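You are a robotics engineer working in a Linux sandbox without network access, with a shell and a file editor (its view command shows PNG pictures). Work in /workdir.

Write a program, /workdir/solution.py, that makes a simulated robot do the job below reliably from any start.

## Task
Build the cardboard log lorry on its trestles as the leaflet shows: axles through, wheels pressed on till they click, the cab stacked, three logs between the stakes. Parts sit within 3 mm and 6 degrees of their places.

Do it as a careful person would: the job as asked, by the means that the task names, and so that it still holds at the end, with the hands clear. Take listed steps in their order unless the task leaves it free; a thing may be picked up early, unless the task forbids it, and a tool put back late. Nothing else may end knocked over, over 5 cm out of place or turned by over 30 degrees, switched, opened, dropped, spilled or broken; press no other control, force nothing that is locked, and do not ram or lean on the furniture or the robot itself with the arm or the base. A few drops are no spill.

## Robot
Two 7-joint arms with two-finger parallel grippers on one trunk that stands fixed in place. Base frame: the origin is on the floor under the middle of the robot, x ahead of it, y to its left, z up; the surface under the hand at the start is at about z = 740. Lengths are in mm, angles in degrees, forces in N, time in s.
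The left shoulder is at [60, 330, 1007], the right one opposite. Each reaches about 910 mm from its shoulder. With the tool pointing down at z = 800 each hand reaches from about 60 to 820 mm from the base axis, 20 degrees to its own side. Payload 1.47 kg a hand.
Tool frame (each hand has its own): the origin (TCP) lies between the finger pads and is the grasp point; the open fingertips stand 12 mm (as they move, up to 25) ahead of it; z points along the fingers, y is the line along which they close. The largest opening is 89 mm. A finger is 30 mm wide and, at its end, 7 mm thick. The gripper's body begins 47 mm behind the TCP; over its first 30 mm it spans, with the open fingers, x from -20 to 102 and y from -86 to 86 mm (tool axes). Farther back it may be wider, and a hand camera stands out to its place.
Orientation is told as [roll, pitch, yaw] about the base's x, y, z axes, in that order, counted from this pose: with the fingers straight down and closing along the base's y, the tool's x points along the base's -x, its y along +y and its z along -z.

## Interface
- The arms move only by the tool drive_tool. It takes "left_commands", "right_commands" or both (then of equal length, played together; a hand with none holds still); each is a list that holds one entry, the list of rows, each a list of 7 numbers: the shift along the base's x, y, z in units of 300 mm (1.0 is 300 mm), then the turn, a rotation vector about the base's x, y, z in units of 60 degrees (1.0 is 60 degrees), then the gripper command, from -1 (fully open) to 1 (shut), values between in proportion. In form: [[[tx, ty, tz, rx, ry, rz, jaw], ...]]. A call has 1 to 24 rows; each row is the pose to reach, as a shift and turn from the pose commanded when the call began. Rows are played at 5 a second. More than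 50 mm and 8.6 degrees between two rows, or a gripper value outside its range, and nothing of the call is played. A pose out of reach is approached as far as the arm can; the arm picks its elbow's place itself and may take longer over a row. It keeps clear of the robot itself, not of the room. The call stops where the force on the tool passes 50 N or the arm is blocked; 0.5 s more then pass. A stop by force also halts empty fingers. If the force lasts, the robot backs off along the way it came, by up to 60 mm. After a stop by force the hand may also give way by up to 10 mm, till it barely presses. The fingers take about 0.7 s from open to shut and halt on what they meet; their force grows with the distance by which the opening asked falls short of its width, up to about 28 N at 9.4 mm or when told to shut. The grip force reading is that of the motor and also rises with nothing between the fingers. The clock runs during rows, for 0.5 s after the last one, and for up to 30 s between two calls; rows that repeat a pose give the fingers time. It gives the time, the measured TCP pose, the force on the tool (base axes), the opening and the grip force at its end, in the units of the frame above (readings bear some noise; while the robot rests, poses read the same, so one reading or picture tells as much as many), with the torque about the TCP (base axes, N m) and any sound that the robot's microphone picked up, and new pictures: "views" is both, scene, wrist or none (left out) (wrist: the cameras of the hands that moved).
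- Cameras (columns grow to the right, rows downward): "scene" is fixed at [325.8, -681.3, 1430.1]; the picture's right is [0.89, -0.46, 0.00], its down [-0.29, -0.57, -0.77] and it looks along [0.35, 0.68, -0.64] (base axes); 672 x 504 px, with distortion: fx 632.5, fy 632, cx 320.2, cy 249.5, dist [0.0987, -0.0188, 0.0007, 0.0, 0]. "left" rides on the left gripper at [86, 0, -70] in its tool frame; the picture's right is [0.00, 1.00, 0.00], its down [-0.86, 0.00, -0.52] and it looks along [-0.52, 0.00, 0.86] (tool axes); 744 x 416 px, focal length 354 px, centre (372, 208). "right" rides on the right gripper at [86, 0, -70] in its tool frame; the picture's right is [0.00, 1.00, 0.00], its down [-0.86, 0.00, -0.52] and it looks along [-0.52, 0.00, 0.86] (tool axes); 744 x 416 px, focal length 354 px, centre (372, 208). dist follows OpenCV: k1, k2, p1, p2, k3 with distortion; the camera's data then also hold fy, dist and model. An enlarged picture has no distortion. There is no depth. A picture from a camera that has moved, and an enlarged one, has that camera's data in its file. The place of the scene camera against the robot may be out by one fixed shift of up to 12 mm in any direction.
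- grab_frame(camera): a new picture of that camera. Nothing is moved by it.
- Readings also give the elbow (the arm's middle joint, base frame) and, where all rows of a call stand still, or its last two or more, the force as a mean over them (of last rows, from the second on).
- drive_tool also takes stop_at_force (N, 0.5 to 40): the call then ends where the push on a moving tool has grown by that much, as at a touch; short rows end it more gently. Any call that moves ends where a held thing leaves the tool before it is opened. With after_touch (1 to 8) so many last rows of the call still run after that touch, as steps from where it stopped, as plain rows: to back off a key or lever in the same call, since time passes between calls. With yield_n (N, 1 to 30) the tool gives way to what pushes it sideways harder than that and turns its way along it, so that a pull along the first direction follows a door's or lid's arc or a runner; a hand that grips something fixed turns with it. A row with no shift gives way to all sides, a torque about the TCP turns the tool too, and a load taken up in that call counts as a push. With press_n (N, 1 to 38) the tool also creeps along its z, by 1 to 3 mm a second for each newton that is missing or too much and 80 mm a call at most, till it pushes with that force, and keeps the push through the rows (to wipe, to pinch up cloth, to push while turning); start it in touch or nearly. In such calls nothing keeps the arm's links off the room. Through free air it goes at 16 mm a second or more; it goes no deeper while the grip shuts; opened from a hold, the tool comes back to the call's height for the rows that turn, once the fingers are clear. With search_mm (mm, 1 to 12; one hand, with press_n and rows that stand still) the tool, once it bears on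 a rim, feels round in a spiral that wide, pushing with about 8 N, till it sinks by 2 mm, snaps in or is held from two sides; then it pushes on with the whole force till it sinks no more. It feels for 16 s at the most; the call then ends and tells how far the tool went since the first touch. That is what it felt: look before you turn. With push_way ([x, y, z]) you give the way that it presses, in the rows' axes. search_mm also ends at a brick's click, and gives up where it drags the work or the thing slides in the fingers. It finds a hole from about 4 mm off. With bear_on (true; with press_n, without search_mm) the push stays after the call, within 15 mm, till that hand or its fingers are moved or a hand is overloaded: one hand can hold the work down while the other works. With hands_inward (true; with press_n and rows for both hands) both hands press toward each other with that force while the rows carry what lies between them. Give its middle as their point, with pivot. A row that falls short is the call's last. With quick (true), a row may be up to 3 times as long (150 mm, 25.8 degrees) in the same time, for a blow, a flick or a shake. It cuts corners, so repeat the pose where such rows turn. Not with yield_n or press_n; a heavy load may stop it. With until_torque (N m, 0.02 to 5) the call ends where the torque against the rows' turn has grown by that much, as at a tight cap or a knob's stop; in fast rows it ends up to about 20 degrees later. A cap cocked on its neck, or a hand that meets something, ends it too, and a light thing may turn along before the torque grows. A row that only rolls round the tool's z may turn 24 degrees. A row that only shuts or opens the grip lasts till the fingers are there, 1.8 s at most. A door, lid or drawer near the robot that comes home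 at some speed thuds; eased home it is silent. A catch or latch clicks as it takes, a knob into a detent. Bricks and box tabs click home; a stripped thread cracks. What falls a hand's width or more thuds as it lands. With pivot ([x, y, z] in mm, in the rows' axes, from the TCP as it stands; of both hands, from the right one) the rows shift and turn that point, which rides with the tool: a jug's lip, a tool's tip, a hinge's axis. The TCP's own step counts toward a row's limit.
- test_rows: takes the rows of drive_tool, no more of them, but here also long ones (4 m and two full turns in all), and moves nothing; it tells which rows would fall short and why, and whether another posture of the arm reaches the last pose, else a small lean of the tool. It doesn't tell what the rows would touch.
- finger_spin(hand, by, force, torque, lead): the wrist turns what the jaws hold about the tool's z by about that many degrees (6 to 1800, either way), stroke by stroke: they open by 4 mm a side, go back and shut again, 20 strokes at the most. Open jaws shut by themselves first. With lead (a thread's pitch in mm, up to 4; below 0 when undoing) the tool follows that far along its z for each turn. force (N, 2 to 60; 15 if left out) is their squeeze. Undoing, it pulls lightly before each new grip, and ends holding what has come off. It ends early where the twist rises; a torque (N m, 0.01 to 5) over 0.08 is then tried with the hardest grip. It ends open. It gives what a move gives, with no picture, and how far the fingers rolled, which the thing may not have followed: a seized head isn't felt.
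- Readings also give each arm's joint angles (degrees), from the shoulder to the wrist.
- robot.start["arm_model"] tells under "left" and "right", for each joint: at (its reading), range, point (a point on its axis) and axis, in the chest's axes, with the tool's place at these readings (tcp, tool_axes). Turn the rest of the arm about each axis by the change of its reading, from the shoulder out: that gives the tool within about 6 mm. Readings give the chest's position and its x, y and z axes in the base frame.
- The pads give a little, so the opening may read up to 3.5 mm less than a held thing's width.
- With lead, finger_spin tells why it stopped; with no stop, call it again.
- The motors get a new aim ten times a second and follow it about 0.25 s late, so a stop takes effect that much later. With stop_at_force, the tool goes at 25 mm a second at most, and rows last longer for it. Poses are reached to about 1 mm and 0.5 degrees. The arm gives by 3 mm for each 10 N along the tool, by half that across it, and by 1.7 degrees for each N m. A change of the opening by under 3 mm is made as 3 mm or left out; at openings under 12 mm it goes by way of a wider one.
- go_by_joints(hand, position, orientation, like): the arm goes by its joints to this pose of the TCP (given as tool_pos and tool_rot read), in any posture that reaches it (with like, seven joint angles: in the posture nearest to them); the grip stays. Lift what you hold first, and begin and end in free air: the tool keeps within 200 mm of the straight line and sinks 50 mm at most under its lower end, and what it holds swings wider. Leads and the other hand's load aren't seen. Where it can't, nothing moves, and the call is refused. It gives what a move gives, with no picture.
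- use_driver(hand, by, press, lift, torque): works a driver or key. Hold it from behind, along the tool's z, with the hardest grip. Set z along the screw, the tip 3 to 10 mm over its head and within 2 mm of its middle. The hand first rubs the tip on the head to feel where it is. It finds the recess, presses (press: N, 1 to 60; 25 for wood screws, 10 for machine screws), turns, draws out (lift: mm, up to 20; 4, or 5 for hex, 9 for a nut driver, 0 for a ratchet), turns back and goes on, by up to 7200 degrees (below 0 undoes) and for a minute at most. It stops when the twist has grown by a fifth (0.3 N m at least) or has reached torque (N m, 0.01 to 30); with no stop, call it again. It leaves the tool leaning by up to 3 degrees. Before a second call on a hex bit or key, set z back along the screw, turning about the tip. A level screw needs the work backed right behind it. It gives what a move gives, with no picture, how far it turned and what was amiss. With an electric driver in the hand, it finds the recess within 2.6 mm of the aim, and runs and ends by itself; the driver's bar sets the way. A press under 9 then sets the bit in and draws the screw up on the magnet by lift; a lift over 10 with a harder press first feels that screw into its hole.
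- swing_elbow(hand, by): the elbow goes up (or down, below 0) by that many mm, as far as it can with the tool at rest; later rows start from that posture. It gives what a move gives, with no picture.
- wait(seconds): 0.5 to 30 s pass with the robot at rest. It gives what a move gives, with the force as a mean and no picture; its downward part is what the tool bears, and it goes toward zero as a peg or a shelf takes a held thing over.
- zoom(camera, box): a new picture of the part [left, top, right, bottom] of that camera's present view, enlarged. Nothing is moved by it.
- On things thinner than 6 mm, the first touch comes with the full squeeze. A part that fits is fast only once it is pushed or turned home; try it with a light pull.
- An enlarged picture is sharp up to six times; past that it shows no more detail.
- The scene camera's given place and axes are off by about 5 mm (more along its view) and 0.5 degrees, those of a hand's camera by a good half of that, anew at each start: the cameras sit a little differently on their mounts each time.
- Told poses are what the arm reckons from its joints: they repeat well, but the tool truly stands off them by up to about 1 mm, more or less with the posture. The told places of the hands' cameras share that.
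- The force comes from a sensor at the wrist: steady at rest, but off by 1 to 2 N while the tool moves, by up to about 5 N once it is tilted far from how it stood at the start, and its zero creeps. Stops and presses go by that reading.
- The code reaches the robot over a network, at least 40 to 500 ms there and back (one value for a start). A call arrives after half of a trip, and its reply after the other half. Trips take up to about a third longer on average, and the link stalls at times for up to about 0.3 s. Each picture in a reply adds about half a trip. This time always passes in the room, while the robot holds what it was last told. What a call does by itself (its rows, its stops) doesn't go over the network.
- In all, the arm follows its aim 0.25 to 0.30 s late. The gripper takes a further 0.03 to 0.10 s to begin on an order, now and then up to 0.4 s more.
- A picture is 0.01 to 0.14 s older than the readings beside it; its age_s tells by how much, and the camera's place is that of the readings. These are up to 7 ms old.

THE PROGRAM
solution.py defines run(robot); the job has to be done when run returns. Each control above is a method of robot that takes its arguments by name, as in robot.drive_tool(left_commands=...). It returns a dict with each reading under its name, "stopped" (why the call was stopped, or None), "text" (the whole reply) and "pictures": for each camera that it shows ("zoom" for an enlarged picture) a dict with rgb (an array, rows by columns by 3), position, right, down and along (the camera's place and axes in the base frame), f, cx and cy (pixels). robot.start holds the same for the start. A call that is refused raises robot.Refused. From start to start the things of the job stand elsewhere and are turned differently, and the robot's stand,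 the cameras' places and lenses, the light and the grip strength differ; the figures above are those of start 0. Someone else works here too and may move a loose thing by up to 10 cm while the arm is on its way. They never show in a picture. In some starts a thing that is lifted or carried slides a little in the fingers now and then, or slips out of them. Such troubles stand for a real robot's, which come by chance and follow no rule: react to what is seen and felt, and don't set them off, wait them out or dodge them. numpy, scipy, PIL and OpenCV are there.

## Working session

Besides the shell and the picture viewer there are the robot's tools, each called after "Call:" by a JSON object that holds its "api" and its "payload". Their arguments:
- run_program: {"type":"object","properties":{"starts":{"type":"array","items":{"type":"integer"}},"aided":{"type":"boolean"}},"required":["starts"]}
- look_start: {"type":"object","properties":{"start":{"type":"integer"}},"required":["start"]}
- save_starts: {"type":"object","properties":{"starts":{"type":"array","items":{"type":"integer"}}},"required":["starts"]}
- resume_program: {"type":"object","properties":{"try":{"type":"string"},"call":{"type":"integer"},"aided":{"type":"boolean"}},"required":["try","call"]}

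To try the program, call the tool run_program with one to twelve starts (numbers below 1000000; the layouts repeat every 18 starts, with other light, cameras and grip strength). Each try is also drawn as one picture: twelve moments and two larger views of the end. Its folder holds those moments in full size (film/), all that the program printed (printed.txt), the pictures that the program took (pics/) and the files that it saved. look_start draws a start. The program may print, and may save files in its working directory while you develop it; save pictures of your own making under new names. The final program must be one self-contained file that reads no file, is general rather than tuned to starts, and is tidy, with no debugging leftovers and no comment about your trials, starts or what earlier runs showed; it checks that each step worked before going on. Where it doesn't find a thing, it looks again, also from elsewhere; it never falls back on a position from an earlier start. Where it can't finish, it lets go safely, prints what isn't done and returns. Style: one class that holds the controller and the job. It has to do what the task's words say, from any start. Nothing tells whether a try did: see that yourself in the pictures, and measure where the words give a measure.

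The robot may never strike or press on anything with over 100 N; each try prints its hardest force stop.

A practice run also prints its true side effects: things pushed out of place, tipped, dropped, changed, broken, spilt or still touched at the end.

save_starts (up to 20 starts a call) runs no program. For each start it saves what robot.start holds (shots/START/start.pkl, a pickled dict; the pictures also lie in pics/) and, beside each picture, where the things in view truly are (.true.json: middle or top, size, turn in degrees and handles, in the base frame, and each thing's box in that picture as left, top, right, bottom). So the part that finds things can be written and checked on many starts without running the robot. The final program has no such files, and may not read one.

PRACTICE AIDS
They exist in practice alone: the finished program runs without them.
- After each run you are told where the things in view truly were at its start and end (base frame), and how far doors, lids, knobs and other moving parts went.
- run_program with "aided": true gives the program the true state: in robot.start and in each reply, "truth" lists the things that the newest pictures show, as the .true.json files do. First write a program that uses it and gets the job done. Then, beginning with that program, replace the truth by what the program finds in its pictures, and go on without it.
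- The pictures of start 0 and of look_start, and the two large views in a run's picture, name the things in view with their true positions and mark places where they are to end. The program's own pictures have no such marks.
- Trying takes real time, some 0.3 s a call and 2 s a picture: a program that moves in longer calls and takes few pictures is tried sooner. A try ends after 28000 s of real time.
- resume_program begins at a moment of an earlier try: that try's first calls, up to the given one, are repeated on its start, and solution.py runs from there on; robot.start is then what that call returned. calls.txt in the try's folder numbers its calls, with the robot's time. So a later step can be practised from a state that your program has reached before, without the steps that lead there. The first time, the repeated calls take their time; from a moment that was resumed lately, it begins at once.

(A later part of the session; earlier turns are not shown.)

```bash
cd /workdir/dev && cat c_ctrl.py
```

```text
class LorryBuilder:
    """The controller of both arms, and the job."""

    def __init__(self, robot):
        self.robot = robot
        self.reply = robot.start
        self.aim = {hand: self.told(hand) for hand in SIDE}           # commanded tool poses, base frame
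        self.gap = dict.fromkeys(SIDE, WIDE_OPEN)                     # commanded openings
        self.load = dict.fromkeys(SIDE)                               # what each hand holds, and how
        self.mount, self.world = {}, {}                               # camera on the tool; mat in the base frame
        self.chassis, self.parts, self.holders = None, [], []
        self.seats, self.clicks = leaflet_steps(), 0

    # ------------------------------------------------------------------------------------------ readings

    def told(self, hand):
        """The tool's pose in the base frame, as the arm tells it."""
        frame = pose(self.reply[hand + "_tool_pos"])
        frame[:3, :3] = Rotation.from_euler("xyz", self.reply[hand + "_tool_rot"], degrees=True).as_matrix()
        return frame @ DOWN

    def tool(self, hand):
        return inv(self.world[hand]) @ self.told(hand)

    def aimed(self, hand):
        return inv(self.world[hand]) @ self.aim[hand]

    def opening(self, hand):
        return self.reply[hand + "_grip_width"]

    def force(self, hand):
        return np.array(self.reply[hand + "_contact_force"]) @ self.world[hand][:3, :3]

    def holds(self, hand):
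        """Whether the fingers still bear on their load."""
        load = self.load[hand]
        return self.reply[hand + "_grasp_force"] > 0.4 * load.force and self.opening(hand) > load.opening - 2.5

    # ------------------------------------------------------------------------------------------ room

    def things(self, *without):
        """The boxes of the chassis and of all parts at rest."""
        known = [part for part in [self.chassis] + self.parts if part is not None and part.state != "held"]
        return [solid for part in known if all(part is not other for other in without)
                for solid in part_boxes(part.kind, part.pose)]

    def obstacles(self, *without):
        return self.things(*without) + self.holders + SURROUNDINGS

    def hand_and_load(self, hand, tool):
        load = self.load[hand]
        carried = part_boxes(load.part.kind, tool @ inv(load.grasp)) if load else []
        return hand_boxes(tool, max(self.opening(hand), self.gap[hand])) + carried

    def loose(self, *kinds):
        return [part for part in self.parts if part.state == "loose" and part.kind in kinds]

    # ------------------------------------------------------------------------------------------ moving

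    def wrist(self, hand, tool):
        """For a tool pose: the last joint's angle from its end stop, and how far the arm is stretched."""
        tool = self.world[hand] @ tool
        arm = apply(tool, -WRIST[0] * Z) - SHOULDERS[hand]
        along = arm @ tool[:3, 2]
        stretch = np.hypot(norm(arm - along * tool[:3, 2]) - WRIST[1], along)
        return SIDE[hand] * (yaw_and_lean(tool)[0] - heading(arm)) % 360, stretch

    def reaches(self, hand, tool):
        twist, stretch = self.wrist(hand, tool)
        return 15 < twist < 345 and 210 < stretch < 630 and angle(tool[:3, 2], -Z) < 66

    def drive(self, paths, **options):
        """Play a path of tool poses for each hand named. Tells whether the call ran to its end."""
        commands = {}
        for hand, path in paths.items():
            start, jaw = self.aim[hand], float(np.clip(1 - 2 * self.gap[hand] / WIDE_OPEN, -1, 1))
            rows = [self.world[hand] @ row for row in path]
            commands[hand + "_commands"] = [[[*map(float, (row[:3, 3] - start[:3, 3]) / 300),
                                              *map(float, turn_of(row @ inv(start)) / 60), jaw] for row in rows]]
        self.reply = self.robot.drive_tool(**commands, **options)
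        self.clicks += any(sound in str(self.reply.get("heard")) for sound in ("snap", "click"))
        if self.reply["stopped"]:
            self.aim = {hand: self.told(hand) for hand in SIDE}
        else:
            self.aim.update({hand: self.world[hand] @ path[-1] for hand, path in paths.items()})
        return not self.reply["stopped"]

    def path(self, hand, stops, pace=40.0):
        """Rows from the commanded pose through the stops; the wrist turns the way that its joint allows."""
        rows = [self.aimed(hand)]
        twist = self.wrist(hand, rows[0])[0]
        twist += 360 * np.round((self.reply[hand + "_joint angles"][6] + 180 - twist) / 360)
        for end in stops:
            start = rows[-1]
            (yaw, lean), (end_yaw, end_lean) = yaw_and_lean(start), yaw_and_lean(end)
            turn, way = (end_yaw - yaw + 180) % 360 - 180, (end - start)[:3, 3]
            if abs(turn) > 5 or norm(way[:2]) > 60:
                end_twist = self.wrist(hand, end)[0]
                turn += 360 * np.round((SIDE[hand] * (end_twist - twist) - turn) / 360)
                twist = end_twist
            count = int(np.ceil(max(norm(way) / pace, np.hypot(turn, norm(end_lean - lean)) / 7.5, 1)))
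            rows += [tool_at(start[:3, 3] + way * k, yaw + turn * k, lean + (end_lean - lean) * k)
                     for k in np.arange(1, count + 1) / count]
        return rows[1:]

    def move(self, hand, *stops, pace=40.0, **options):
        rows = self.path(hand, stops, pace)
        return all(self.drive({hand: rows[k:k + 24]}, **options) for k in range(0, len(rows), 24))

    def lag(self, hand):
        return (self.aimed(hand) - self.tool(hand))[:3, 3]

    def steer(self, hand, goal, **options):
        """Move to the goal, allowing for how far the arm stands off its aim."""
        return self.move(hand, moved(goal, self.lag(hand)), **options)

    def back_off(self, hand, *shifts, pace=12.0):
        """Move by these shifts, one after the other."""
        return self.move(hand, *(moved(self.aimed(hand), by) for by in np.cumsum(shifts, axis=0)), pace=pace)

    def grip(self, hand, opening):
        self.gap[hand] = opening
        self.drive({hand: [self.aimed(hand)]})

    def route(self, hand, goal):
        """The stops of a clear way to the goal: straight, or else up, over and down."""
        start = self.aimed(hand)
        cloud, boxes = skin(self.hand_and_load(hand, np.eye(4))), self.obstacles()

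        def clear(rows):
            return all(gaps(apply(row, cloud), boxes).min() > 14 for row in rows)

        if clear([start] + self.path(hand, [goal], 15)):
            return [goal]
        for height in np.arange(max(start[2, 3], goal[2, 3]), 330, 20):
            stops = [moved(end, (height - end[2, 3]) * Z) for end in (start, goal)]
            if clear([row for row in self.path(hand, stops, 15) if row[2, 3] > height - 0.1]):
                return stops + [goal]
        return [moved(end, (330 - end[2, 3]) * Z) for end in (start, goal)] + [goal]

    def travel(self, hand, goal, then=()):
        """Go through free air to the goal; the other hand makes way for that and for the poses `then`."""
        for attempt in range(3):
            if attempt == 2 and then:
                self.park(OTHER[hand])
                self.park(hand)
            stops = self.route(hand, goal)
            cloud = skin(self.hand_and_load(hand, np.eye(4)))
            other = self.hand_and_load(OTHER[hand], self.tool(OTHER[hand]))
            if any(gaps(apply(row, cloud), other).min() < 25 for row in self.path(hand, stops) + list(then)):
                self.park(OTHER[hand])
            self.move(hand, *stops)
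            if norm(self.lag(hand)) > 1.6 or norm(turn_of(self.aim[hand] @ inv(self.told(hand)))) > 1:
                self.aim[hand] = self.told(hand)
            if self.load[hand] and not self.holds(hand):
                return False
            miss = inv(goal) @ self.tool(hand)
            if norm(miss[:3, 3]) < 3 and norm(turn_of(miss)) < 2:
                return True
        return False

    def winding(self, hand):
        """How far the upper arm is rolled from having the elbow on top; much of it brings joints to their stops."""
        return abs(self.reply[hand + "_joint angles"][2])

    def park(self, hand):
        """Put the hand out of the way, with its elbow on top."""
        self.move(hand, *self.route(hand, tool_at((-90, SIDE[hand] * 310, 200), SIDE[hand] * 80)))
        if self.winding(hand) > 20 and self.tool(hand)[2, 3] > 190:
            joints = self.reply[hand + "_joint angles"]
            with suppress(self.robot.Refused):
                self.reply = self.robot.go_by_joints(hand=hand, position=(self.told(hand)[:3, 3] + 20 * Z).tolist(),
                                                     orientation=self.reply[hand + "_tool_rot"],
                                                     like=[0, 0, 0, joints[3], 0, 80, joints[6]])
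        self.aim[hand] = self.told(hand)

    # ------------------------------------------------------------------------------------------ looking

    @staticmethod
    def told_camera(picture):
        frame = pose(picture["position"])
        frame[:3, :3] = Rotation.from_matrix(np.array([picture[k] for k in ("right", "down", "along")]).T).as_matrix()
        return frame

    @staticmethod
    def view_of(picture, camera, blockers=()):
        return SimpleNamespace(rgb=picture["rgb"].astype(np.float32), pose=camera, f=picture["f"], range=np.inf,
                               centre=np.array([picture["cx"], picture["cy"]]), blockers=list(blockers))

    def blockers(self, hand):
        return (finger_boxes(self.tool(hand), self.opening(hand), 1.0)
                + hand_boxes(self.tool(OTHER[hand]), self.opening(OTHER[hand]), 1.0))

    def look(self, hand, doubt=1.5):
        """A picture from the hand, located on the grid; this also corrects where the arm reckons the mat."""
        picture = self.robot.grab_frame(camera=hand)["pictures"][hand]
        view = self.view_of(picture, self.tool(hand) @ self.mount[hand], self.blockers(hand) + self.things())
        view.hand, view.colours = hand, colours_of(view.rgb)
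        if locate(view, doubt):
            self.world[hand] = self.told(hand) @ self.mount[hand] @ inv(view.pose)
        view.blockers = self.blockers(hand)
        return view

    def zoom(self, view, points, margin):
        """An enlarged picture of those points, from where the view was taken."""
        points = points[in_picture(view, points)]
        if len(points) == 0:
            return view
        pixels, depth = project(view, points)
        size = np.array(view.rgb.shape[1::-1], float)
        low, high = pixels.min(axis=0), pixels.max(axis=0)
        share = max(((high - low + 2 * margin * view.f / depth.mean()) / size).max(), 1 / 6)
        if share > 0.7:
            return view
        half = size / 2 * share
        middle = np.clip((low + high) / 2, half, size - half)
        reply = self.robot.zoom(camera=view.hand, box=[float(v) for v in (*(middle - half), *(middle + half))])
        return self.view_of(reply["pictures"]["zoom"], view.pose, view.blockers)

    def close_ups(self, views, part, margin=6.0):
        """Enlarged pictures of the part; the cameras must still be where the views were taken."""
        return [self.zoom(view, visible_outline(view, part.kind, part.pose, self.things(part))[0], margin) for view in views]

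    def find_mat(self):
        """Place the mat roughly from the first pictures; with too little of it in them, look from higher up."""
        guess = pose((560, 0, TABLE_TOP + MAT_THICKNESS))
        self.world = dict.fromkeys(SIDE, guess)
        pictures = list(self.robot.start["pictures"].values())
        for hand in SIDE:
            self.mount[hand] = inv(self.told(hand)) @ self.told_camera(self.robot.start["pictures"][hand])
        for attempt in range(3):
            views = [self.view_of(picture, inv(guess) @ self.told_camera(picture)) for picture in pictures]
            place, score = mat_place(views, 240, np.arange(-45, 45.1, 1.5))
            if score > 0.6:
                self.world = dict.fromkeys(SIDE, guess @ place)
                return
            for hand in SIDE:
                self.move(hand, tool_at((-200 + 80 * attempt, SIDE[hand] * 250, 400), SIDE[hand] * 15))
                pictures.append(self.robot.grab_frame(camera=hand)["pictures"][hand])
        raise RuntimeError("the mat was not found")

    def round_about(self, hand, centre, yaws):
        """Tool poses from which the camera looks at the place from several sides, drawn in to the arm's reach."""
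        inward = unit((apply(inv(self.world[hand]), SHOULDERS[hand]) - [*centre[:2], 0]) * [1, 1, 0])
        for yaw in yaws:
            ideal = tool_at((*centre[:2], 185), SIDE[hand] * yaw) @ pose(95 * X)
            tools = [moved(ideal, k * inward, np.cross(inward, Z) * max(k, 0) / 8) for k in (0, 15, -20, 30, -40, 45, 60, 90, -80)]
            yield from [tool for tool in tools if self.reaches(hand, tool)][:1]

    def calibrate(self, hand):
        """Look over the hand's half of the mat, and find from that how its camera truly sits on it."""
        told_mount, samples, views = self.mount[hand], [], []
        for tool, doubt in zip(self.round_about(hand, (-10, SIDE[hand] * 190), (15, 65, 160, 255)), (8, 4, 3, 3)):
            self.travel(hand, tool)
            views.append(self.look(hand, doubt))
            samples.append((self.told(hand), views[-1].pose))
            world = self.world[hand]

            def misfit(x):
                mat, mount = moved(world, x[:3], x[3:6]), moved(told_mount, x[6:9], x[9:])
                errors = [inv(told) @ mat @ camera @ inv(mount) for told, camera in samples]
                return np.concatenate([np.r_[error[:3, 3] / 0.4, turn_of(error) / 0.08] for error in errors]
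                                      + [x[6:9] / 4, x[9:] / 0.4, [(mat[2, 3] - TABLE_TOP - MAT_THICKNESS) / 0.8]])

            x = least_squares(misfit, np.zeros(12)).x
            self.mount[hand] = moved(told_mount, x[6:9], x[9:])
            self.world[hand] = self.told(hand) @ self.mount[hand] @ inv(views[-1].pose)
        self.mount[hand] = moved(self.mount[hand], -jaw_middle(views, self.mount[hand], self.opening(hand)) * Y)
        self.world[hand] = self.told(hand) @ self.mount[hand] @ inv(views[-1].pose)
        return views

    # ------------------------------------------------------------------------------------------ finding parts

    def take_stock(self, views):
        """Forget the loose parts that are no longer where they were, and find those that are missing."""
        if self.missing("chassis"):
            for frame in find(views, "chassis", 1, [], resting_poses("chassis")):
                self.chassis = SimpleNamespace(kind="chassis", pose=frame, state="fitted")
        for part in self.loose(*KIT):
            score, points = likeness(views, part.kind, part.pose, np.zeros((1, 3)), 1.5, self.things(part))
            if points > 60 and score[0] < 0.55:
                self.forget(part)
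        for kind in filter(self.missing, KIT):
            for frame in find(views, kind, self.missing(kind), self.things(), resting_poses(kind)):
                if kind == "wheel" and frame[1, 1] > frame[2, 1]:      # the face toward the chassis is the inner one
                    frame = frame @ HALF_TURN
                self.parts.append(SimpleNamespace(kind=kind, pose=frame, home=frame, state="loose"))
                self.holders += holder_boxes(kind, frame)

    def missing(self, kind):
        if kind == "chassis":
            return self.chassis is None
        return KIT[kind] - sum(part.kind == kind for part in self.parts)

    def forget(self, part):
        self.parts = [other for other in self.parts if other is not part]

    def look_round(self, hand, centre):
        """Views of a place from four sides."""
        self.gap[hand], views = WIDE_OPEN, []
        self.park(OTHER[hand])
        for tool in self.round_about(hand, centre, (35, 110, 185, 260)):
            self.travel(hand, tool)
            views.append(self.look(hand))
        return views

    def search(self, kind, near):
        """Look for a missing part: round the place given, then over both halves of the mat and its middle."""
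        side = np.sign(near[1]) or 1.0
        for centre in (np.clip(near[:2], (-60, -250), (40, 250)), (-10, side * 200), (-10, -side * 200), (0, 0)):
            self.take_stock(self.look_round("left" if centre[1] > 0 else "right", centre))
            if not self.missing(kind):
                return

    def survey(self):
        self.find_mat()
        views = []
        if self.winding("left") > 20:
            self.park("left")
        for hand in SIDE:
            self.park(OTHER[hand])
            views += self.calibrate(hand)
        self.take_stock(views)
        if self.missing("chassis"):
            self.search("chassis", np.zeros(3))
        if self.missing("chassis"):
            raise RuntimeError("the chassis was not found")

    def refit(self, views, part, spread):
        """Fit a part at rest to the views. Tells whether it is there."""
        found, share, count = fit(views, part.kind, part.pose, spread, others=self.things(part), reaches=(3, 2, 1.2, 0.7, 0.5))
        if share < 0.5 or count < 15:
            return False
        part.pose = found
        return True

    def refit_chassis(self, views):
        """Follow the chassis, which can slide across its trestles, with all that sits on it. Tells whether it was seen."""
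        before, best = self.chassis.pose, (None, 0.5)
        others = [solid for part in self.parts for solid in part_boxes(part.kind, part.pose)]
        for across in (0, -5, 5, -10, 10):
            guess = pose(before[:3, 3] * [1, 1, 0] + across * Y, heading(before[:3, 0]) * Z)
            found, share, count = fit(views, "chassis", guess, (1, 2, 0.2, 0.15, 0.15, 1), others=others,
                                      reaches=(4, 3, 2, 1.2, 0.7, 0.5))
            if share > best[1] and count > 40:
                best = (found, share)
            if best[1] > 0.72:
                break
        if best[0] is None:
            return False
        for part in [self.chassis] + self.parts:
            if part.state == "fitted":
                part.pose = best[0] @ inv(before) @ part.pose
        return True

    def vantage(self, hand, kind, frame, poses, near, marks, vain):
        """A tool pose like `near` from which this hand sees the marks and a part that the other hand holds.

        It is clear of the other hand at all of its `poses`, and unlike those that were tried in `vain`.
        """
        holder, target = OTHER[hand], apply(frame, middle_of(kind) - 45 * Y * (kind == "axle"))
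        taken = [hand_boxes(tool, self.opening(holder)) for tool in poses]
        cloud, things, obstacles = skin(hand_boxes(np.eye(4), WIDE_OPEN)), self.things(), self.obstacles()
        across = np.eye(3) - np.outer(frame[:3, 1], frame[:3, 1]) * (kind in ("axle", *RODS))
        first = unit(across @ (apply(poses[0], self.mount[holder][:3, 3]) - target))
        best = (-np.inf, None)
        for yaw, slope, distance in lattice(np.arange(0, 360, 10), (28, 40, 52), (250, 330)):
            ahead = apply(pose(turn=yaw * Z), X)
            eye = target + distance * (np.sin(np.radians(slope)) * Z - np.cos(np.radians(slope)) * ahead)
            tool = tool_at(eye, yaw, (52 - slope) * np.cross(ahead, Z)) @ pose(-self.mount[hand][:3, 3])
            if (SIDE[hand] * (eye - target)[1] < 50 or not self.reaches(hand, tool) or hidden(marks, eye, things).any()
                    or any(norm((tool - other)[:3, 3]) < 90 for other in vain)):
                continue
            points = apply(frame, outline(kind, apply(inv(frame), eye))[:, :3])
            in_sight = np.sum(~hidden(points, eye, taken[0] + things))
            score = (np.log(1 + in_sight * norm(np.cross(first, unit(across @ (eye - target))))) - distance / 1000
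                     - norm((tool - near)[:3, 3]) / 1500 - abs(self.wrist(hand, tool)[0] - self.wrist(hand, near)[0]) / 400)
            if score > best[0]:
                points = apply(tool, cloud)
                if gaps(points, sum(taken, [])).min() > 45 and gaps(points, obstacles).min() > 25:
                    best = (score, tool)
        return best[1]

    def measure(self, hand):
        """Find with both cameras how the load sits in the fingers. Returns the views if that succeeds."""
        load = self.load[hand]
        part, views = load.part, [self.look(each) for each in SIDE]
        tool = self.tool(hand)
        part.pose = tool @ inv(load.grasp)
        squash = max(1 - self.opening(hand) / load.width, 0) * (part.kind in ("wheel", "axle"))
        found, share, count = fit_held(self.close_ups(views, part, 12), part.kind, part.pose, tool, self.things(), squash)
        if share < 0.5 or count * (share - 0.3) < 15:
            return None
        part.pose, load.grasp = found, inv(found) @ tool
        return views if self.refit_chassis(views) else None
```

```bash
cd /workdir/dev && cat d_job.py
```

```text
    # ------------------------------------------------------------------------------------------ planning

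    def stance(self, hand, part, frame, grasp, opening, way, near):
        """The cheapest way to have the part at that pose in this grasp: cost, the tool's pose, its least gap.

        Loose cab blocks in the way count for less than other things, since they can be set aside.
        """
        movable = [other for other in self.loose("bonnet", "window") if other is not part]
        fixed = self.obstacles(part, *movable)
        soft = [solid for other in movable for solid in part_boxes(other.kind, other.pose)]
        cloud = skin(hand_boxes(np.eye(4), opening))
        best = (np.inf, None, -np.inf)
        for same in symmetries(part.kind):
            tool = level(part.kind, frame) @ same @ grasp
            cost = (0.03 * angle(tool[:3, 2], -Z) + 0.15 * abs(90 - angle(tool[:3, 1], Z))
                    + 0.01 * abs(self.wrist(hand, tool)[0] - self.wrist(hand, near)[0])
                    + 0.1 * max(abs(self.wrist(hand, tool)[0] - 180) - 135, 0))
            if cost < best[0] and self.reaches(hand, tool) and abs(tool[2, 1]) < 0.7:
                back = self.way_up(tool) if way is None else way
                points = np.vstack([apply(tool, cloud) + k * back for k in (0, 8, 20)])
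                room = gaps(points, fixed)
                cost += np.sum(0.2 * np.maximum(7 - room, 0) + 25 * np.maximum(0.6 - room, 0))
                cost += np.sum(np.clip(2 * (7 - gaps(points, soft)), 0, 14))
                if cost < best[0]:
                    best = (cost, tool, room.min())
        return best

    @staticmethod
    def way_up(tool):
        """The steepest way along which open fingers leave what lies between them."""
        return unit(Z - tool[:3, 1] * tool[2, 1])

    def plan(self, hand, part, goal, way):
        """The best grasp with which the hand can both take the part and hold it at the goal."""
        best = SimpleNamespace(cost=np.inf)
        for grasp, width, cost in grasps(part.kind):
            if cost < best.cost:
                pick = self.stance(hand, part, part.pose, grasp, width + 9, None, self.tool(hand))
                if cost + pick[0] < best.cost:
                    put = self.stance(hand, part, goal, grasp, width + 3, way, pick[1])
                    if cost + pick[0] + put[0] < best.cost:
                        best = SimpleNamespace(cost=cost + pick[0] + put[0], hand=hand, grasp=grasp, width=width,
                                               pick=pick[1], put=put[1], room=pick[2])
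        return best

    def seat_pose(self, seat):
        """Where the seat now is; a wheel's seat is on its axle."""
        if seat.kind == "wheel":
            return seat.axle.part.pose @ pose(-2 * WHEEL_Y * Y) @ HALF_TURN
        return self.chassis.pose @ seat.pose

    def way_of(self, seat):
        return self.chassis.pose[:3, :3] @ seat.way

    def hand_at(self, frame):
        return "left" if frame[1, 3] > 0 else "right"

    def work_zones(self):
        """The room that axles and wheels need, where they lie and on their way to the chassis."""
        zones = [box(level(part.kind, part.pose), (-34, -34, -25), (34, 34, 25)) for part in self.loose("wheel", "axle")]
        for seat in self.seats:
            if seat.part is None and seat.kind in ("wheel", "axle"):
                zones.append(box(self.chassis.pose @ seat.pose, (-32, 0, -25), (32, seat.mouth + 45, 25)))
        return zones

    def free_spot(self, part, hand):
        """A clear place on the hand's side of the mat to lay the part, resting as it should."""
        rest, _ = resting_poses(part.kind)[0 if part.kind != "roof" else 1]
        spots = lattice(np.arange(-110, 111, 10), SIDE[hand] * np.arange(-60, 311, 10), [20])
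        room = np.minimum(distances(spots, self.things(part) + self.holders), distances(spots, self.work_zones()) + 12)
        spot = spots[np.argmax(np.minimum(room, 66) - 0.01 * norm(spots - part.pose[:3, 3]))]
        return pose(spot * [1, 1, 0] - middle_of(part.kind) * [1, 1, 0]) @ rest

    # ------------------------------------------------------------------------------------------ handling

    def pick(self, part, plan):
        """Take the part as planned. Tells whether the hand now holds it."""
        hand, up = plan.hand, self.way_up(plan.pick)
        part.pose = plan.pick @ inv(plan.grasp)
        self.gap[hand] = WIDE_OPEN if part.kind in BLOCKS else plan.width + 24
        if not self.travel(hand, moved(plan.pick, (62 - min(plan.pick[2, 3], 35)) * up + 15 * Z), [plan.pick]):
            return False
        if not self.refit(self.close_ups([self.look(hand)], part), part, (3, 3, 0.4, 0.5, 0.5, 3)):
            self.forget(part)
            return False
        tool = part.pose @ plan.grasp
        self.gap[hand] = plan.width + 9
        self.steer(hand, moved(tool, 24 * up))
        if not self.steer(hand, tool, pace=5, stop_at_force=TOUCH):
            self.back_off(hand, 40 * up)
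            self.forget(part)
            return False
        astray = inv(tool) @ self.tool(hand)                           # closing, the pads take out the rest of it
        grasp = plan.grasp @ pose(astray[:3, 3] * [1, 0, 1], turn_of(astray) * Y)
        self.grip(hand, max(plan.width - SQUEEZE[part.kind], 0))
        force, opening = self.reply[hand + "_grasp_force"], self.opening(hand)
        self.load[hand], part.state = SimpleNamespace(part=part, grasp=grasp, force=force, opening=opening,
                                                      width=plan.width), "held"
        if force < 3 or not 0.4 * plan.width < opening < plan.width + 2:
            self.lose(hand)
            return False
        gripped = self.aimed(hand)
        if not self.move(hand, moved(gripped, self.way_out(part)), pace=4, stop_at_force=FIRM) and self.holds(hand):
            self.move(hand, gripped, pace=3, stop_at_force=TOUCH)
            self.let_go(hand, "loose")
            self.back_off(hand, 45 * Z)
            return False
        return True

    def way_out(self, part):
        """The shift that frees a part: back along a seat's way in if it lies in one, or else up."""
        for seat in self.seats:
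            astray, way = (part.pose - self.chassis.pose @ seat.pose)[:3, 3], self.way_of(seat)
            if seat.kind == part.kind and norm(np.cross(astray, way)) < 6 and -10 < astray @ way < seat.mouth + 2:
                return (seat.mouth + 10 - astray @ way) * way
        return 18 * Z

    def let_go(self, hand, state):
        load, self.load[hand] = self.load[hand], None
        load.part.pose, load.part.state = self.tool(hand) @ inv(load.grasp), state
        self.grip(hand, load.width + (3 if load.width > 12 else 8))

    def lose(self, hand):
        """Give up a load that is not in the fingers as it should be, and draw the hand back."""
        part = self.load[hand].part
        self.let_go(hand, "loose")
        self.forget(part)
        self.back_off(hand, 45 * Z)

    def lay_down(self, hand, goal):
        """Set the load down on the mat. Tells whether it got there."""
        load = self.load[hand]
        _, tool, room = self.stance(hand, load.part, goal, load.grasp, load.width + 3, None, self.tool(hand))
        if room < 0 or not self.travel(hand, moved(tool, 50 * Z), [tool]):
            return False
        self.move(hand, moved(tool, 16 * Z), pace=5, stop_at_force=TOUCH)
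        self.steer(hand, moved(tool, 0.3 * Z), pace=4, stop_at_force=TOUCH)
        if (self.tool(hand) - tool)[2, 3] > 3:
            self.back_off(hand, 30 * Z)
            return False
        self.let_go(hand, "loose")
        self.back_off(hand, 15 * Z, 30 * Z)
        return True

    def put_back(self, hand):
        """Be rid of the load: lay it where it was found, or on a free spot, or else on whatever is below it."""
        part = self.load[hand].part
        for goal in (part.home, self.free_spot(part, hand)):
            if self.holds(hand) and self.lay_down(hand, goal):
                return
        if self.holds(hand):
            self.move(hand, moved(self.aimed(hand), -self.aimed(hand)[2, 3] * Z), pace=5, stop_at_force=TOUCH)
        self.lose(hand)

    def set_aside(self, part):
        """Move a block to a free spot. Tells whether that went well."""
        hand = self.hand_at(part.pose)
        spot = self.free_spot(part, hand)
        goals = [moved(spot @ pose(middle_of(part.kind)), turn=yaw * Z) @ pose(-middle_of(part.kind)) for yaw in (0, 90, 180, 270)]
        plan, goal = min(((self.plan(hand, part, goal, None), goal) for goal in goals), key=lambda entry: entry[0].cost)
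        if not (np.isfinite(plan.cost) and self.pick(part, plan)):
            return False
        part.home = goal
        self.put_back(hand)
        return not self.missing(part.kind)

    def in_the_way(self, part, seat, plan):
        """A loose block that hinders this plan, if there is one."""
        needed = hand_boxes(plan.pick, plan.width + 9) + (self.work_zones() if seat.kind in ("wheel", "axle") else [])
        for other in self.loose("bonnet", "window"):
            if other is not part and gaps(skin(part_boxes(other.kind, other.pose)), needed).min() < 1.5:
                return other
        return None

    def way_in(self, hand, seat):
        """The tool's pose at which the load is let go, and the one from which it starts in."""
        load, way = self.load[hand], self.way_of(seat)
        for short in seat.shorts:
            _, tool, room = self.stance(hand, load.part, moved(self.seat_pose(seat), short * way), load.grasp,
                                        load.width + 3, way, self.tool(hand))
            if room > 0.4:
                return tool, moved(tool, (seat.mouth + HOVER - short) * way)
        return None, None

    def hover(self, hand, ready, way, tool):
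        """Bring the load to the pose from which it goes in along `way` till the tool is at `tool`."""
        if norm((ready - self.tool(hand))[:3, 3]) < 15:
            return True
        if way[2] > 0.5:
            return self.travel(hand, ready, [tool])
        if not self.travel(hand, moved(ready, 40 * Z), [tool]):
            return False
        if not self.move(hand, ready, pace=5, stop_at_force=TOUCH):
            self.back_off(hand, 45 * Z)
            return False
        return True

    def insert(self, hand, seat):
        """Bring the load to its seat, sight it in, slide it home and let go. Tells whether all of that went well."""
        load, helper = self.load[hand], OTHER[hand]
        part, way, vain = load.part, self.way_of(seat), []
        for _ in range(4):
            near, peg = self.tool(helper), np.zeros((0, 3))
            if seat.kind == "wheel":
                axle = seat.axle.part
                axle.pose = self.seat_pose(seat.axle) @ pose(-WHEEL_Y * Y, -AXLE_SAG * X) @ pose(WHEEL_Y * Y)
                near, peg = pusher(axle.pose), apply(axle.pose, [(0, k - AXLE_TIP, 3.5) for k in (0, 8)])
            tool, ready = self.way_in(hand, seat)
            if tool is None or not self.hover(hand, ready, way, tool):
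                return False
            post = self.vantage(helper, part.kind, ready @ inv(load.grasp), [ready, tool], near, peg, vain)
            if post is not None:
                self.gap[helper] = WIDE_OPEN
                self.travel(helper, post)
            if not (self.hover(hand, ready, way, tool) and self.holds(hand)):
                return False
            views = self.measure(hand)
            if views is None:
                vain.append(self.tool(helper))
                continue
            if seat.kind == "wheel":
                self.refit([self.zoom(view, peg, 12) for view in views], axle, (0.4, 2, 0.3, 0.2, 0.01, 0.3))
                self.brace(helper, axle.pose, 0.5)
            tool, ready = self.way_in(hand, seat)
            if tool is None or not self.hover(hand, ready, way, tool):
                return False
            entered = self.slide_in(hand, tool, way, norm((ready - tool)[:3, 3]) - HOVER, seat.lead)
            if entered and (seat.kind != "log" or self.sits_firm(hand, tool)):
                self.let_go(hand, "fitted")
                short = (part.pose - self.seat_pose(seat))[:3, 3] @ way
                part.pose = moved(self.seat_pose(seat), short * way * (way[2] < 0.5))
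                self.leave(hand, way)
                return True
            if not self.holds(hand):
                return False
            self.move(hand, moved(self.aimed(hand), ((ready - self.aimed(hand))[:3, 3] @ way) * way), pace=5)
            if seat.kind == "wheel":
                self.push_axle(helper, seat.axle)
        return False

    def give_up(self, hand, seat):
        """End an insertion that failed. Tells whether the part slipped out of the fingers into its seat's way."""
        part, way = self.load[hand].part, self.way_of(seat)
        astray = (self.tool(hand) @ inv(self.load[hand].grasp) - self.seat_pose(seat))[:3, 3]
        if self.holds(hand) or norm(np.cross(astray, way)) > 15:
            self.put_back(hand)
            return False
        self.let_go(hand, "fitted")
        self.leave(hand, way)
        seat.part = part
        if self.check(hand, seat) is None:
            self.forget(part)
            seat.part = None
        return seat.part is not None

    def leave(self, hand, way):
        """Draw the open fingers back from a part that came in along that way."""
        self.back_off(hand, *([12 * way, 14 * (way + Z)] if way[2] < 0.5 else [16 * way, 26 * way]))

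    def sits_firm(self, hand, tool):
        """Look whether the load has come down with the tool to that pose, sitting in the fingers as it was last seen."""
        load = self.load[hand]
        expected = self.tool(hand) @ inv(load.grasp)
        if (self.tool(hand) - tool)[2, 3] > 3 or not self.holds(hand) or self.measure(hand) is None:
            return False
        return norm(np.cross(Z, (load.part.pose - expected)[:3, 3])) < 1.5

    def slide_in(self, hand, tool, way, depth, lead):
        """Steer the load up to the mouth, `depth` before the tool's last pose, and slide it in as far as it goes lightly.

        Tells whether it got in by `lead` at least; within that stretch, a part that meets a rim is tried a little aside.
        """
        lags = []
        for before in (9, 6, 3):
            aim = moved(tool, np.mean(lags or [self.lag(hand)], axis=0))
            if not self.move(hand, moved(aim, (depth + before) * way), pace=5, stop_at_force=TOUCH):
                return False
            lags.append(self.lag(hand))
        rest, start = self.force(hand), depth + 3
        for distance, turn in PECKS:
            aside = distance * apply(pose(turn=turn * way), unit(np.cross(X, way)))
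            aim = moved(tool, np.mean(lags[-3:], axis=0) + np.maximum(aside, (-9, -9, -1)))     # a tyre just clears the mat
            going = self.move(hand, moved(aim, start * way), moved(aim, max(depth - lead, 0) * way), pace=1.5, stop_at_force=FIRM)
            if going and (self.force(hand) - rest) @ way < 1.2:
                self.move(hand, aim, pace=4, stop_at_force=FIRM)
                return self.holds(hand)
            start = (self.tool(hand) - tool)[:3, 3] @ way + 5
            self.move(hand, moved(aim, start * way), pace=4)
            lags = lags * going + [self.lag(hand) + GIVE * (self.force(hand) - rest)]          # a stop resets the aim
            if not self.holds(hand):
                break
        return False

    def brace(self, hand, hub, gap):
        """Bring the shut fingers to that gap from a wheel's outer face."""
        tool, out = pusher(hub), hub[:3, 1]
        self.gap[hand] = 0
        if norm((tool - self.tool(hand))[:3, 3]) > 12:
            self.travel(hand, moved(tool, 14 * out + 35 * Z), [tool])
            self.move(hand, moved(tool, 10 * out), pace=5, stop_at_force=TOUCH)
        return self.steer(hand, moved(tool, gap * out), pace=3, stop_at_force=TOUCH)

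    def push_axle(self, hand, seat):
        """Push an axle the rest of its way with the shut fingers."""
        self.brace(hand, seat.part.pose, 2)
        seat.part.pose = self.seat_pose(seat)
        out = seat.part.pose[:3, 1]
        self.steer(hand, pusher(moved(seat.part.pose, 0.4 * out)), pace=3, stop_at_force=FIRM)
        self.back_off(hand, 10 * out, 20 * Z + 10 * out)

    def press_wheel(self, hand, seat):
        """Press the wheel on between both hands, evenly and a little harder each time. Tells whether it clicked.

        Arms that bear on something also push across, so each step takes that out again.
        """
        axle, helper, edge = seat.axle.part, OTHER[hand], 15 * X + fingertip(0) * Z
        self.brace(helper, axle.pose, 0.3)
        self.brace(hand, seat.part.pose, 1)
        axis = axle.pose[:3, 1]
        inward, across = {hand: axis, helper: -axis}, np.eye(3) - np.outer(axis, axis)
        rest, start = ({each: read(each) for each in SIDE} for read in (self.force, self.aimed))
        hubs, clicks = {each: apply(self.tool(each), edge) for each in SIDE}, self.clicks
        for _ in range(36):
            force = {each: self.force(each) - rest[each] for each in SIDE}
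            push = {each: -force[each] @ inward[each] for each in SIDE}
            if self.clicks > clicks or max(push.values()) > HARDEST_PRESS:
                break
            paths = {}
            for each in SIDE:
                ahead = 3.0 if min(push.values()) > 1.5 else 1.5 * (push[each] < 1.5) * (1 if each == hand else 0.3)
                step = (across @ (0.7 * (hubs[each] - apply(self.tool(each), edge)) + GIVE * force[each])
                        + inward[each] * (ahead + 0.5 * (push[OTHER[each]] - push[each])))
                paths[each] = [moved(self.aimed(each), share * step) for share in (0.5, 1)]
            if not self.drive(paths):
                break
        eased = {each: moved(start[each], inward[each] * (inward[each] @ (self.tool(each) - start[each])[:3, 3])) for each in SIDE}
        self.drive({each: [moved(eased[each], share * (self.aimed(each) - eased[each])[:3, 3]) for share in np.linspace(1, 0, 7)]
                    + [moved(eased[each], -k * inward[each] + max(k - 10, 0) * 2 * Z) for k in (4, 10, 16, 22)]
                    for each in SIDE})
        if self.clicks > clicks:
            axle.pose = self.seat_pose(seat.axle)
        seat.part.pose = self.seat_pose(seat)
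        return self.clicks > clicks

    # ------------------------------------------------------------------------------------------ the job

    def in_place(self, seat, views):
        """Whether the views show the seat's part in its place; None if they don't show it at all."""
        part, goal = seat.part, self.chassis.pose @ seat.pose
        if not self.refit(views, part, (2, 2, 1, 1, 1, 1)):
            return None
        distance, turn = offset(seat.kind, part.pose, goal)
        if seat.kind in ("axle", "wheel"):
            part.pose = goal @ pose(apply(inv(goal), part.pose[:3, 3]) * Y)
        return distance < 2.8 and turn < 5.5

    def check(self, hand, seat):
        """Look whether the seat's part sits in its place; in doubt look again from all round, and along its way in."""
        views = [self.look(each) for each in SIDE]
        self.refit_chassis(views)
        if self.in_place(seat, self.close_ups(views, seat.part)):
            return True
        views = self.look_round(hand, self.seat_pose(seat)[:3, 3])
        if not self.refit_chassis(views):
            raise RuntimeError("the chassis no longer sits on its trestles")
        goal, shifts = self.seat_pose(seat), np.arange(0, seat.mouth + 1)[:, None] * self.way_of(seat)
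        scores = likeness(views, seat.kind, goal, shifts, 1.5, self.things(seat.part))[0] - 0.005 * norm(shifts)
        seat.part.pose = moved(goal, shifts[scores.argmax()])
        return self.in_place(seat, views)

    def secure(self, hand, seat):
        """Push the part home if its kind needs that. Tells whether it then sits right; None if it is gone."""
        for _ in range(2 if seat.kind in ("axle", "wheel") else 1):
            if seat.kind == "wheel" and self.press_wheel(hand, seat):
                return True
            if seat.kind == "axle":
                self.push_axle(hand, seat)
            verdict = self.check(hand, seat)
            if verdict is None or (verdict and seat.kind != "wheel"):
                return verdict
        return False

    def take_off(self, seat):
        """Take a part that sits badly off the lorry and lay it back. Tells whether it came off."""
        part = seat.part
        part.state, hand = "loose", self.hand_at(part.home)
        plan = self.plan(hand, part, part.home, None)
        if np.isfinite(plan.cost) and plan.room > -0.5 and self.pick(part, plan):
            self.put_back(hand)
            if seat.kind == "wheel":                                   # it may click with its other face inward
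                part.pose = part.home = part.pose @ HALF_TURN
        elif any(part is other for other in self.parts):
            part.state = "fitted"
            return False
        return True

    def choose(self, seat):
        """The loose part that is best fitted to the seat, and the plan for it."""
        way = self.way_of(seat)
        goal = moved(self.seat_pose(seat), seat.shorts[-1] * way)
        options = []
        for part in self.loose(seat.kind):
            plan = self.plan(self.hand_at(goal if way[2] < 0.5 else part.pose), part, goal, way)
            if np.isfinite(plan.cost):
                options.append((plan.cost + 0.01 * norm((part.pose - goal)[:3, 3]), part, plan))
        if not options:
            raise RuntimeError(f"no {seat.kind} was found that a hand can fit")
        return min(options, key=lambda option: option[0])[1:]

    def install(self, seat):
        """Fetch a part and fit it to the seat; look round and start over when that goes wrong."""
        trouble_at = self.seat_pose(seat)[:3, 3] if self.missing(seat.kind) else None
        for _ in range(8):
            for hand in SIDE:
                if self.winding(hand) > 60:
                    self.park(hand)
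            if trouble_at is not None:
                self.search(seat.kind, trouble_at)
            part, plan = self.choose(seat)
            hand, trouble_at = plan.hand, part.pose[:3, 3]
            hindrance = self.in_the_way(part, seat, plan)
            if hindrance:
                trouble_at = None if self.set_aside(hindrance) else hindrance.pose[:3, 3]
            elif self.pick(part, plan):
                inserted, trouble_at = self.insert(hand, seat), self.tool(hand)[:3, 3]
                if not inserted and not self.give_up(hand, seat):
                    continue
                seat.part = part
                seat.done = self.secure(hand, seat)
                if seat.done is None:
                    self.forget(part)
                elif seat.done or not self.take_off(seat):
                    return
                seat.part = None
        raise RuntimeError(f"the {seat.name} could not be fitted")

    def build(self):
        try:
            if self.chassis is None:
                self.survey()
            for seat in self.seats:
                if seat.part is None:
                    self.install(seat)
        except (RuntimeError, self.robot.Refused) as trouble:
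            print("Stopped:", trouble)
        for hand in SIDE:
            if self.load[hand]:
                self.put_back(hand)
            self.park(hand)
        undone = [seat.name for seat in self.seats if not seat.done]
        print("Not done: " + ", ".join(undone) if undone else "The lorry is built.")


def run(robot):
    LorryBuilder(robot).build()
```

```bash
cd /workdir/dev && cat mk.py x_drop.py dbg.py ed.py ev.sh rg.sh
```

```text
import sys, base64, pickle, glob
# usage: mk.py [final] [stop=name] [state=path] [extra=file]
o = dict(a.split('=', 1) if '=' in a else (a, 1) for a in sys.argv[1:])
src = ''.join(open('/workdir/dev/' + f).read() for f in ('a_geom.py', 'b_kit.py', 'c_ctrl.py', 'd_job.py'))
if 'final' not in o:
    state = b''
    if 'state' in o:
        state = open(o['state'], 'rb').read()
        print('resume at call', pickle.loads(state)[0])
    src += '\n_STOP = %r\n_STATE = %r\n' % (o.get('stop', '').replace('_', ' '), base64.b64encode(state)) + open('/workdir/dev/dbg.py').read()
    if 'drop' in o: src += '\n_DROP = %r\n_RANGE = %s\n' % (o['drop'].split(','), o.get('range', '0.05, 0.6')) + open('/workdir/dev/x_drop.py').read()
    if 'extra' in o: src += open(o['extra']).read()
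open('/workdir/solution.py', 'w').write(src)
compile(src, 'solution.py', 'exec')
print(len(src.split('\n')), 'lines')

import random as _random
_D = SimpleNamespace(armed=None, done=set(), truth={}, n=0, seat=None)
_insert0 = LorryBuilder.insert
def _ins(self, hand, seat):
    if seat.name not in _D.done and any(k in seat.name for k in _DROP):
        _D.done.add(seat.name); _D.armed = hand
    return _insert0(self, hand, seat)
LorryBuilder.insert = _ins
_move0 = LorryBuilder.move
def _mv(self, hand, *stops, pace=40.0, **o):
    if _D.armed == hand and self.load[hand]:
        _D.armed = None
        rows = self.path(hand, stops, 12)
        rng = _random.Random(int(_S.t * 10))
        k = min(max(1, int(len(rows) * rng.uniform(*_RANGE))), len(rows))
        for j in range(0, k, 24): self.drive({hand: rows[j:min(j + 24, k)]})
        gap = self.gap[hand]
        log('DROP', self.load[hand].part.kind, (self.tool(hand) @ inv(self.load[hand].grasp))[:3, 3], k, len(rows))
        self.gap[hand] = self.load[hand].width + 8
        self.drive({hand: [rows[min(k, len(rows) - 1)], rows[min(k + 1, len(rows) - 1)], rows[min(k + 2, len(rows) - 1)]]})
        self.grip(hand, gap)
    return _move0(self, hand, *stops, pace=pace, **o)
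LorryBuilder.move = _mv
_getattr0 = _Proxy.__getattr__
def _ga(self, name):
    f = _getattr0(self, name)
    if name != 'grab_frame': return f
    def g(**k):
        r = f(**k)
        tr = r.get('truth') or []
        if isinstance(tr, dict): tr = [t for v in tr.values() for t in (v['things'] if isinstance(v, dict) else v)]
        for t in tr:
            if isinstance(t, dict) and 'centre' in t: _D.truth[(t['name'], tuple(t['centre']))] = t
        return r
    return g
_Proxy.__getattr__ = _ga
_look_round0 = LorryBuilder.look_round
def _lr(self, *a):
    _D.truth = {}
    return _look_round0(self, *a)
LorryBuilder.look_round = _lr
_stock0 = LorryBuilder.take_stock
def _stock(self, views):
    miss = [k for k in KIT if self.missing(k)]
    if self.chassis is not None and miss:
        _D.n += 1
        W = self.world[views[0].hand]
        names = {'bonnet': 'bonnet', 'window block': 'window', 'cab roof': 'roof', 'log': 'log', 'wheel axle': 'axle', 'wheel': 'wheel', 'stake': 'stake'}
        truth = [(names[t['name']], apply(inv(W), t['centre']), t['yaw'], t.get('tilt')) for t in _D.truth.values() if t['name'] in names]
        new = [t for t in truth if t[0] in miss and not any(p.kind == t[0] and norm(apply(p.pose, middle_of(p.kind) - 39 * Y * (p.kind == 'axle')) - t[1]) < 7 for p in self.parts)]
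        log('TRUE', miss, [(k, p.round().tolist(), y, ti) for k, p, y, ti in new])
        vs = [SimpleNamespace(**{**v.__dict__, 'rgb': v.rgb.astype(np.uint8)}) for v in views]
        _pickle.dump((vs, miss, new, self.chassis, self.parts, self.holders, self.world), open(f'stock{_D.n:02d}.pkl', 'wb'))
    return _stock0(self, views)
LorryBuilder.take_stock = _stock
_inst0 = LorryBuilder.install
def _inst2(self, seat):
    try:
        if seat.kind == 'wheel' and seat.axle.part is None: return
        return _inst0(self, seat)
    except RuntimeError as e:
        if str(e) == 'stop': raise
        log('FAILED', e)
        for hand in SIDE:
            if self.load[hand]: self.put_back(hand)
        if self.missing(seat.kind): KIT[seat.kind] -= 1
LorryBuilder.install = _inst2


# ---- development hooks
import time as _time, pickle as _pickle, base64 as _b64, traceback as _tb, functools as _ft
np.set_printoptions(precision=2, suppress=True, linewidth=250)
_S = SimpleNamespace(n=0, quiet=0, calls=0, t=0, depth=0, b=None, cpu=_time.process_time(), draw=True)
_LOG = open('log.txt', 'w', buffering=1)
def log(*a):
    print(f'[{_S.calls:4d} {_S.t:6.1f}]' + '  ' * _S.depth, *a, file=_LOG)
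def _draw(views, kind, part, guess, name):
    ims = []
    for v in views:
        im = v.rgb.astype(np.uint8).copy()
        for T, col in ((guess, (255, 0, 255)), (part, (0, 255, 0))):
            for u in visible_outline(v, kind, T)[1]:
                cv2.circle(im, (int(round(u[0])), int(round(u[1]))), 1 if col[0] == 0 and kind != 'mat' else 0, col, -1)
        ims.append(cv2.resize(im, (744, 416)))
    if ims: cv2.imwrite(name, np.hstack(ims)[..., ::-1], [cv2.IMWRITE_JPEG_QUALITY, 80])
_fit = fit
def fit(views, kind, guess, spread, axes=None, *a, **k):
    out = _fit(views, kind, guess, spread, axes, *a, **k)
    if _S.quiet: return out
    if kind == 'mat':
        return out
    _S.n += 1
    d = np.eye(3) if axes is None else axes[:3, :3].T
    log(f'fit#{_S.n} {kind} at', out[0][:3, 3], 'd', d @ (out[0] - guess)[:3, 3], 'r', d @ turn_of(out[0] @ inv(guess)), 'q %.2f n %d' % out[1:])
    if _S.draw: _draw(views, kind, out[0], guess, f'f{_S.n:03d}_{kind}.jpg')
    return out
_fit_held = fit_held
def fit_held(views, kind, expected, tool, others, squash):
    _S.quiet += 1
    t = _time.process_time()
    out = _fit_held(views, kind, expected, tool, others, squash)
    _S.quiet -= 1
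    _S.n += 1
    d = tool[:3, :3].T
    log(f'fit#{_S.n} held {kind} at', out[0][:3, 3], 'd', d @ (out[0] - expected)[:3, 3], 'r', d @ turn_of(out[0] @ inv(expected)), 'q %.2f n %d' % out[1:], '%.1fs' % (_time.process_time() - t))
    _draw(views, kind, out[0], expected, f'f{_S.n:03d}_{kind}.jpg')
    vs = [SimpleNamespace(rgb=v.rgb.astype(np.uint8), pose=v.pose, f=v.f, range=v.range, centre=v.centre, blockers=v.blockers) for v in views]
    _pickle.dump((vs, kind, expected, tool, others, squash, out), open(f'held{_S.n:03d}.pkl', 'wb'))
    return out
_find = find
def find(views, kind, *a, **k):
    _S.quiet += 1
    t = _time.process_time()
    out = _find(views, kind, *a, **k)
    _S.quiet -= 1
    log('find', kind, '%.1fs' % (_time.process_time() - t), [(f[:3, 3].round(1).tolist(), round(float(heading(f[:3, 0])), 1), round(float(angle(f[:3, 2], Z)), 1)) for f in out])
    return out
_locate = locate
def locate(view, doubt):
    before = view.pose
    ok = _locate(view, doubt)
    d = view.pose @ inv(before)
    if not ok or norm((view.pose - before)[:3, 3]) > 1.5: log('locate', view.hand, ok, (view.pose - before)[:3, 3], turn_of(d))
    return ok
class _Proxy:
    def __init__(self, robot):
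        self._r = robot
    def __getattr__(self, name):
        f = getattr(self._r, name)
        if name in ('start', 'Refused'): return f
        def call(*a, **k):
            _S.calls += 1
            try:
                r = f(*a, **k)
            except self._r.Refused as e:
                log('REFUSED', name, str(e)[:200]); raise
            if name == 'go_by_joints': log('gbj', r['stopped'], r[k['hand'] + '_joint angles'], r[k['hand'] + '_tool_pos'])
            _S.t = r.get('t', _S.t)
            return r
        return call
_drive = LorryBuilder.drive
def _dr(self, paths, **o):
    ok = _drive(self, paths, **o)
    r = self.reply
    extra = [l for l in r['text'].split('\n') if not l.startswith(('t:', 'left', 'right', 'chest', 'truth'))]
    for h, p in paths.items():
        T = self.tool(h); y, l = yaw_and_lean(T)
        log(f'>{h[0].upper()}{len(p)}', T[:3, 3], 'y%.0f l%.0f' % (y, norm(l)), 'err', (T - p[-1])[:3, 3], 'F', self.force(h), 'w %.1f g %.1f' % (self.opening(h), r[h + '_grasp_force']),
            'j %.0f %.0f %.0f %.0f' % tuple(r[h + '_joint angles'][k] for k in (0, 1, 2, 6)), o.get('stop_at_force', ''), r['stopped'] or '', ' '.join(extra)[:200])
    return ok
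LorryBuilder.drive = _dr
def _short(a):
    if isinstance(a, np.ndarray): return str(a[:3, 3].round(1) if a.shape == (4, 4) else a.round(2))
    if isinstance(a, SimpleNamespace):
        if hasattr(a, 'name'): return a.name
        if hasattr(a, 'kind'): return a.kind + _short(a.pose)
        if hasattr(a, 'cost'): return 'plan(%.1f)' % a.cost if not np.isfinite(a.cost) else 'plan(%s %.1f w%.0f room %.1f pick y%.0f l%.0f put y%.0f l%.0f)' % (a.hand, a.cost, a.width, a.room, yaw_and_lean(a.pick)[0], norm(yaw_and_lean(a.pick)[1]), yaw_and_lean(a.put)[0], norm(yaw_and_lean(a.put)[1]))
        return 'ns'
    if isinstance(a, tuple): return '(' + ', '.join(map(_short, a)) + ')'
    if isinstance(a, list): return 'list%d' % len(a)
    if isinstance(a, float): return '%.2f' % a
    return str(a)
def _trace(name):
    f = getattr(LorryBuilder, name, None)
    if f is None: return
    @_ft.wraps(f)
    def g(self, *a, **k):
        log(name, *map(_short, a))
        _S.depth += 1
        t = _time.process_time()
        try:
            out = f(self, *a, **k)
        finally:
            _S.depth -= 1
        if out is not None or _time.process_time() - t > 3: log('=', name, _short(out), 'cpu %.1f' % (_time.process_time() - t))
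        return out
    setattr(LorryBuilder, name, g)
for _n in ('survey search park pick let_go lose lay_down set_aside insert slide_in brace push_axle press_wheel check '
           'give_up vantage measure forget inspect put_back sits_firm look_round take_off').split():
    _trace(_n)
_offset = offset
def offset(kind, part, goal):
    out = _offset(kind, part, goal)
    log('offset', kind, goal[:3, :3].T @ (part - goal)[:3, 3], '%.2f mm %.1f deg' % out)
    return out
_install = LorryBuilder.install
def _inst(self, seat):
    state = {k: v for k, v in self.__dict__.items() if k not in ('robot', 'reply')}
    _pickle.dump((_S.calls, state), open('state_%s.pkl' % seat.name.replace(' ', '_'), 'wb'))
    log('==== INSTALL', seat.name)
    if seat.name == _STOP: raise RuntimeError('stop')
    return _install(self, seat)
LorryBuilder.install = _inst
def snap(b, name, pt=None, mm=300):
    p = b.robot.grab_frame(camera='scene')['pictures']['scene']
    v = b.view_of(p, inv(b.world['left']) @ b.told_camera(p))
    u, z = project(v, np.array([25, 0, 50.]) if pt is None else np.array(pt, float)); h = np.array([1, .75]) * max(56, mm / 2 * v.f / z)
    u = np.clip(u, h, [672, 504] - h)
    r = b.robot.zoom(camera='scene', box=[float(a) for a in (*(u - h), *(u + h))])
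    cv2.imwrite(name + '.jpg', r['pictures']['zoom']['rgb'][..., ::-1])
def run(robot):
    b = _S.b = LorryBuilder(_Proxy(robot))
    if _STATE:
        _S.calls, state = _pickle.loads(_b64.b64decode(_STATE))
        b.__dict__.update(state)
        b.reply = b.robot.wait(seconds=0.5)
    try:
        b.build()
    except Exception:
        log(_tb.format_exc())
        print(_tb.format_exc()[-600:])
    log('END cpu %.0f' % (_time.process_time() - _S.cpu))
    for s in b.seats:
        if s.part: log(s.name, s.part.pose[:3, 3])
    if b.chassis: log('chassis', b.chassis.pose[:3, 3], turn_of(b.chassis.pose), 'world', b.world['left'][:3, 3], b.world['right'][:3, 3])
import re
def sub(f, a, b, n=1):
    s = open(f).read(); assert s.count(a) >= 1, (f, a); open(f, 'w').write(s.replace(a, b) if n == 0 else s.replace(a, b, n))
def method(f, name, new):
    s = open(f).read()
    m = re.search(r'    def %s\(.*?(?=\n    def |\n    @|\n    # ---|\n\ndef |\Z)' % name, s, re.S); assert m, name
    open(f, 'w').write(s[:m.start()] + new.strip('\n') + '\n' + s[m.end():])
def function(f, name, new):
    s = open(f).read()
    m = re.search(r'(?m)^def %s\(.*?(?=\n\n\n|\Z)' % name, s, re.S); assert m, name
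    open(f, 'w').write(s[:m.start()] + new.strip('\n') + ('\n' if m.end() == len(s) else '') + s[m.end():])
#!/bin/bash
# ev.sh RUN: the unusual events of a run
for d in /workdir/runs/$1*; do echo "== $(basename $d)"; grep -a "INSTALL\|= press_wheel False\|= check False\|look_round [lr]\|= insert False\|= slide_in False\|= sits_firm False\|take_off\|give_up [lr]\|REFUSED\|= pick False\|search [a-z]* \[\|thud\|put_back\|set_aside [bw]\|Traceback\|blocked\|passed\|= lay_down False" $d/log.txt | sed 's/^\[ *\([0-9]*\) *[0-9.]*\]/\1/; s/ cpu [0-9.]*//; s/  */ /g; s/>.*\(heard: [a-z]*\).*/\1/; s/>.*\(stopped.*\)/\1/; s/==== INSTALL/#/' | cut -c1-60 | awk '/#/{h=$0; next} {if(h!="") {printf "\n%s: ", h; h=""}; printf "%s | ", $0}' | cut -c1-${W:-700}; echo; done
#!/bin/bash
# rg.sh RUN FROM TO [grep pattern]: log lines between two call numbers
awk -v a=$2 -v b=$3 '{s=$0; sub(/^\[ */,"",s); split(s,p," "); if (p[1]+0>=a && p[1]+0<=b) print}' /workdir/runs/$1/log.txt | grep -a "${4:-.}" | sed 's/^\[ *\([0-9]*\) *[0-9.]*\]/\1/; s/ cpu [0-9.]*//; s/  */ /g; s/\[ /[/g; s/ \]/]/g; s/stopped in row.*the force on the tool changed.*/FSTOP/' | cut -c1-${W:-150}
```

```bash
cd /workdir/dev && python mk.py drop=axle,wheel,bonnet,window,roof,stake,log
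```

```text
1831 lines
```

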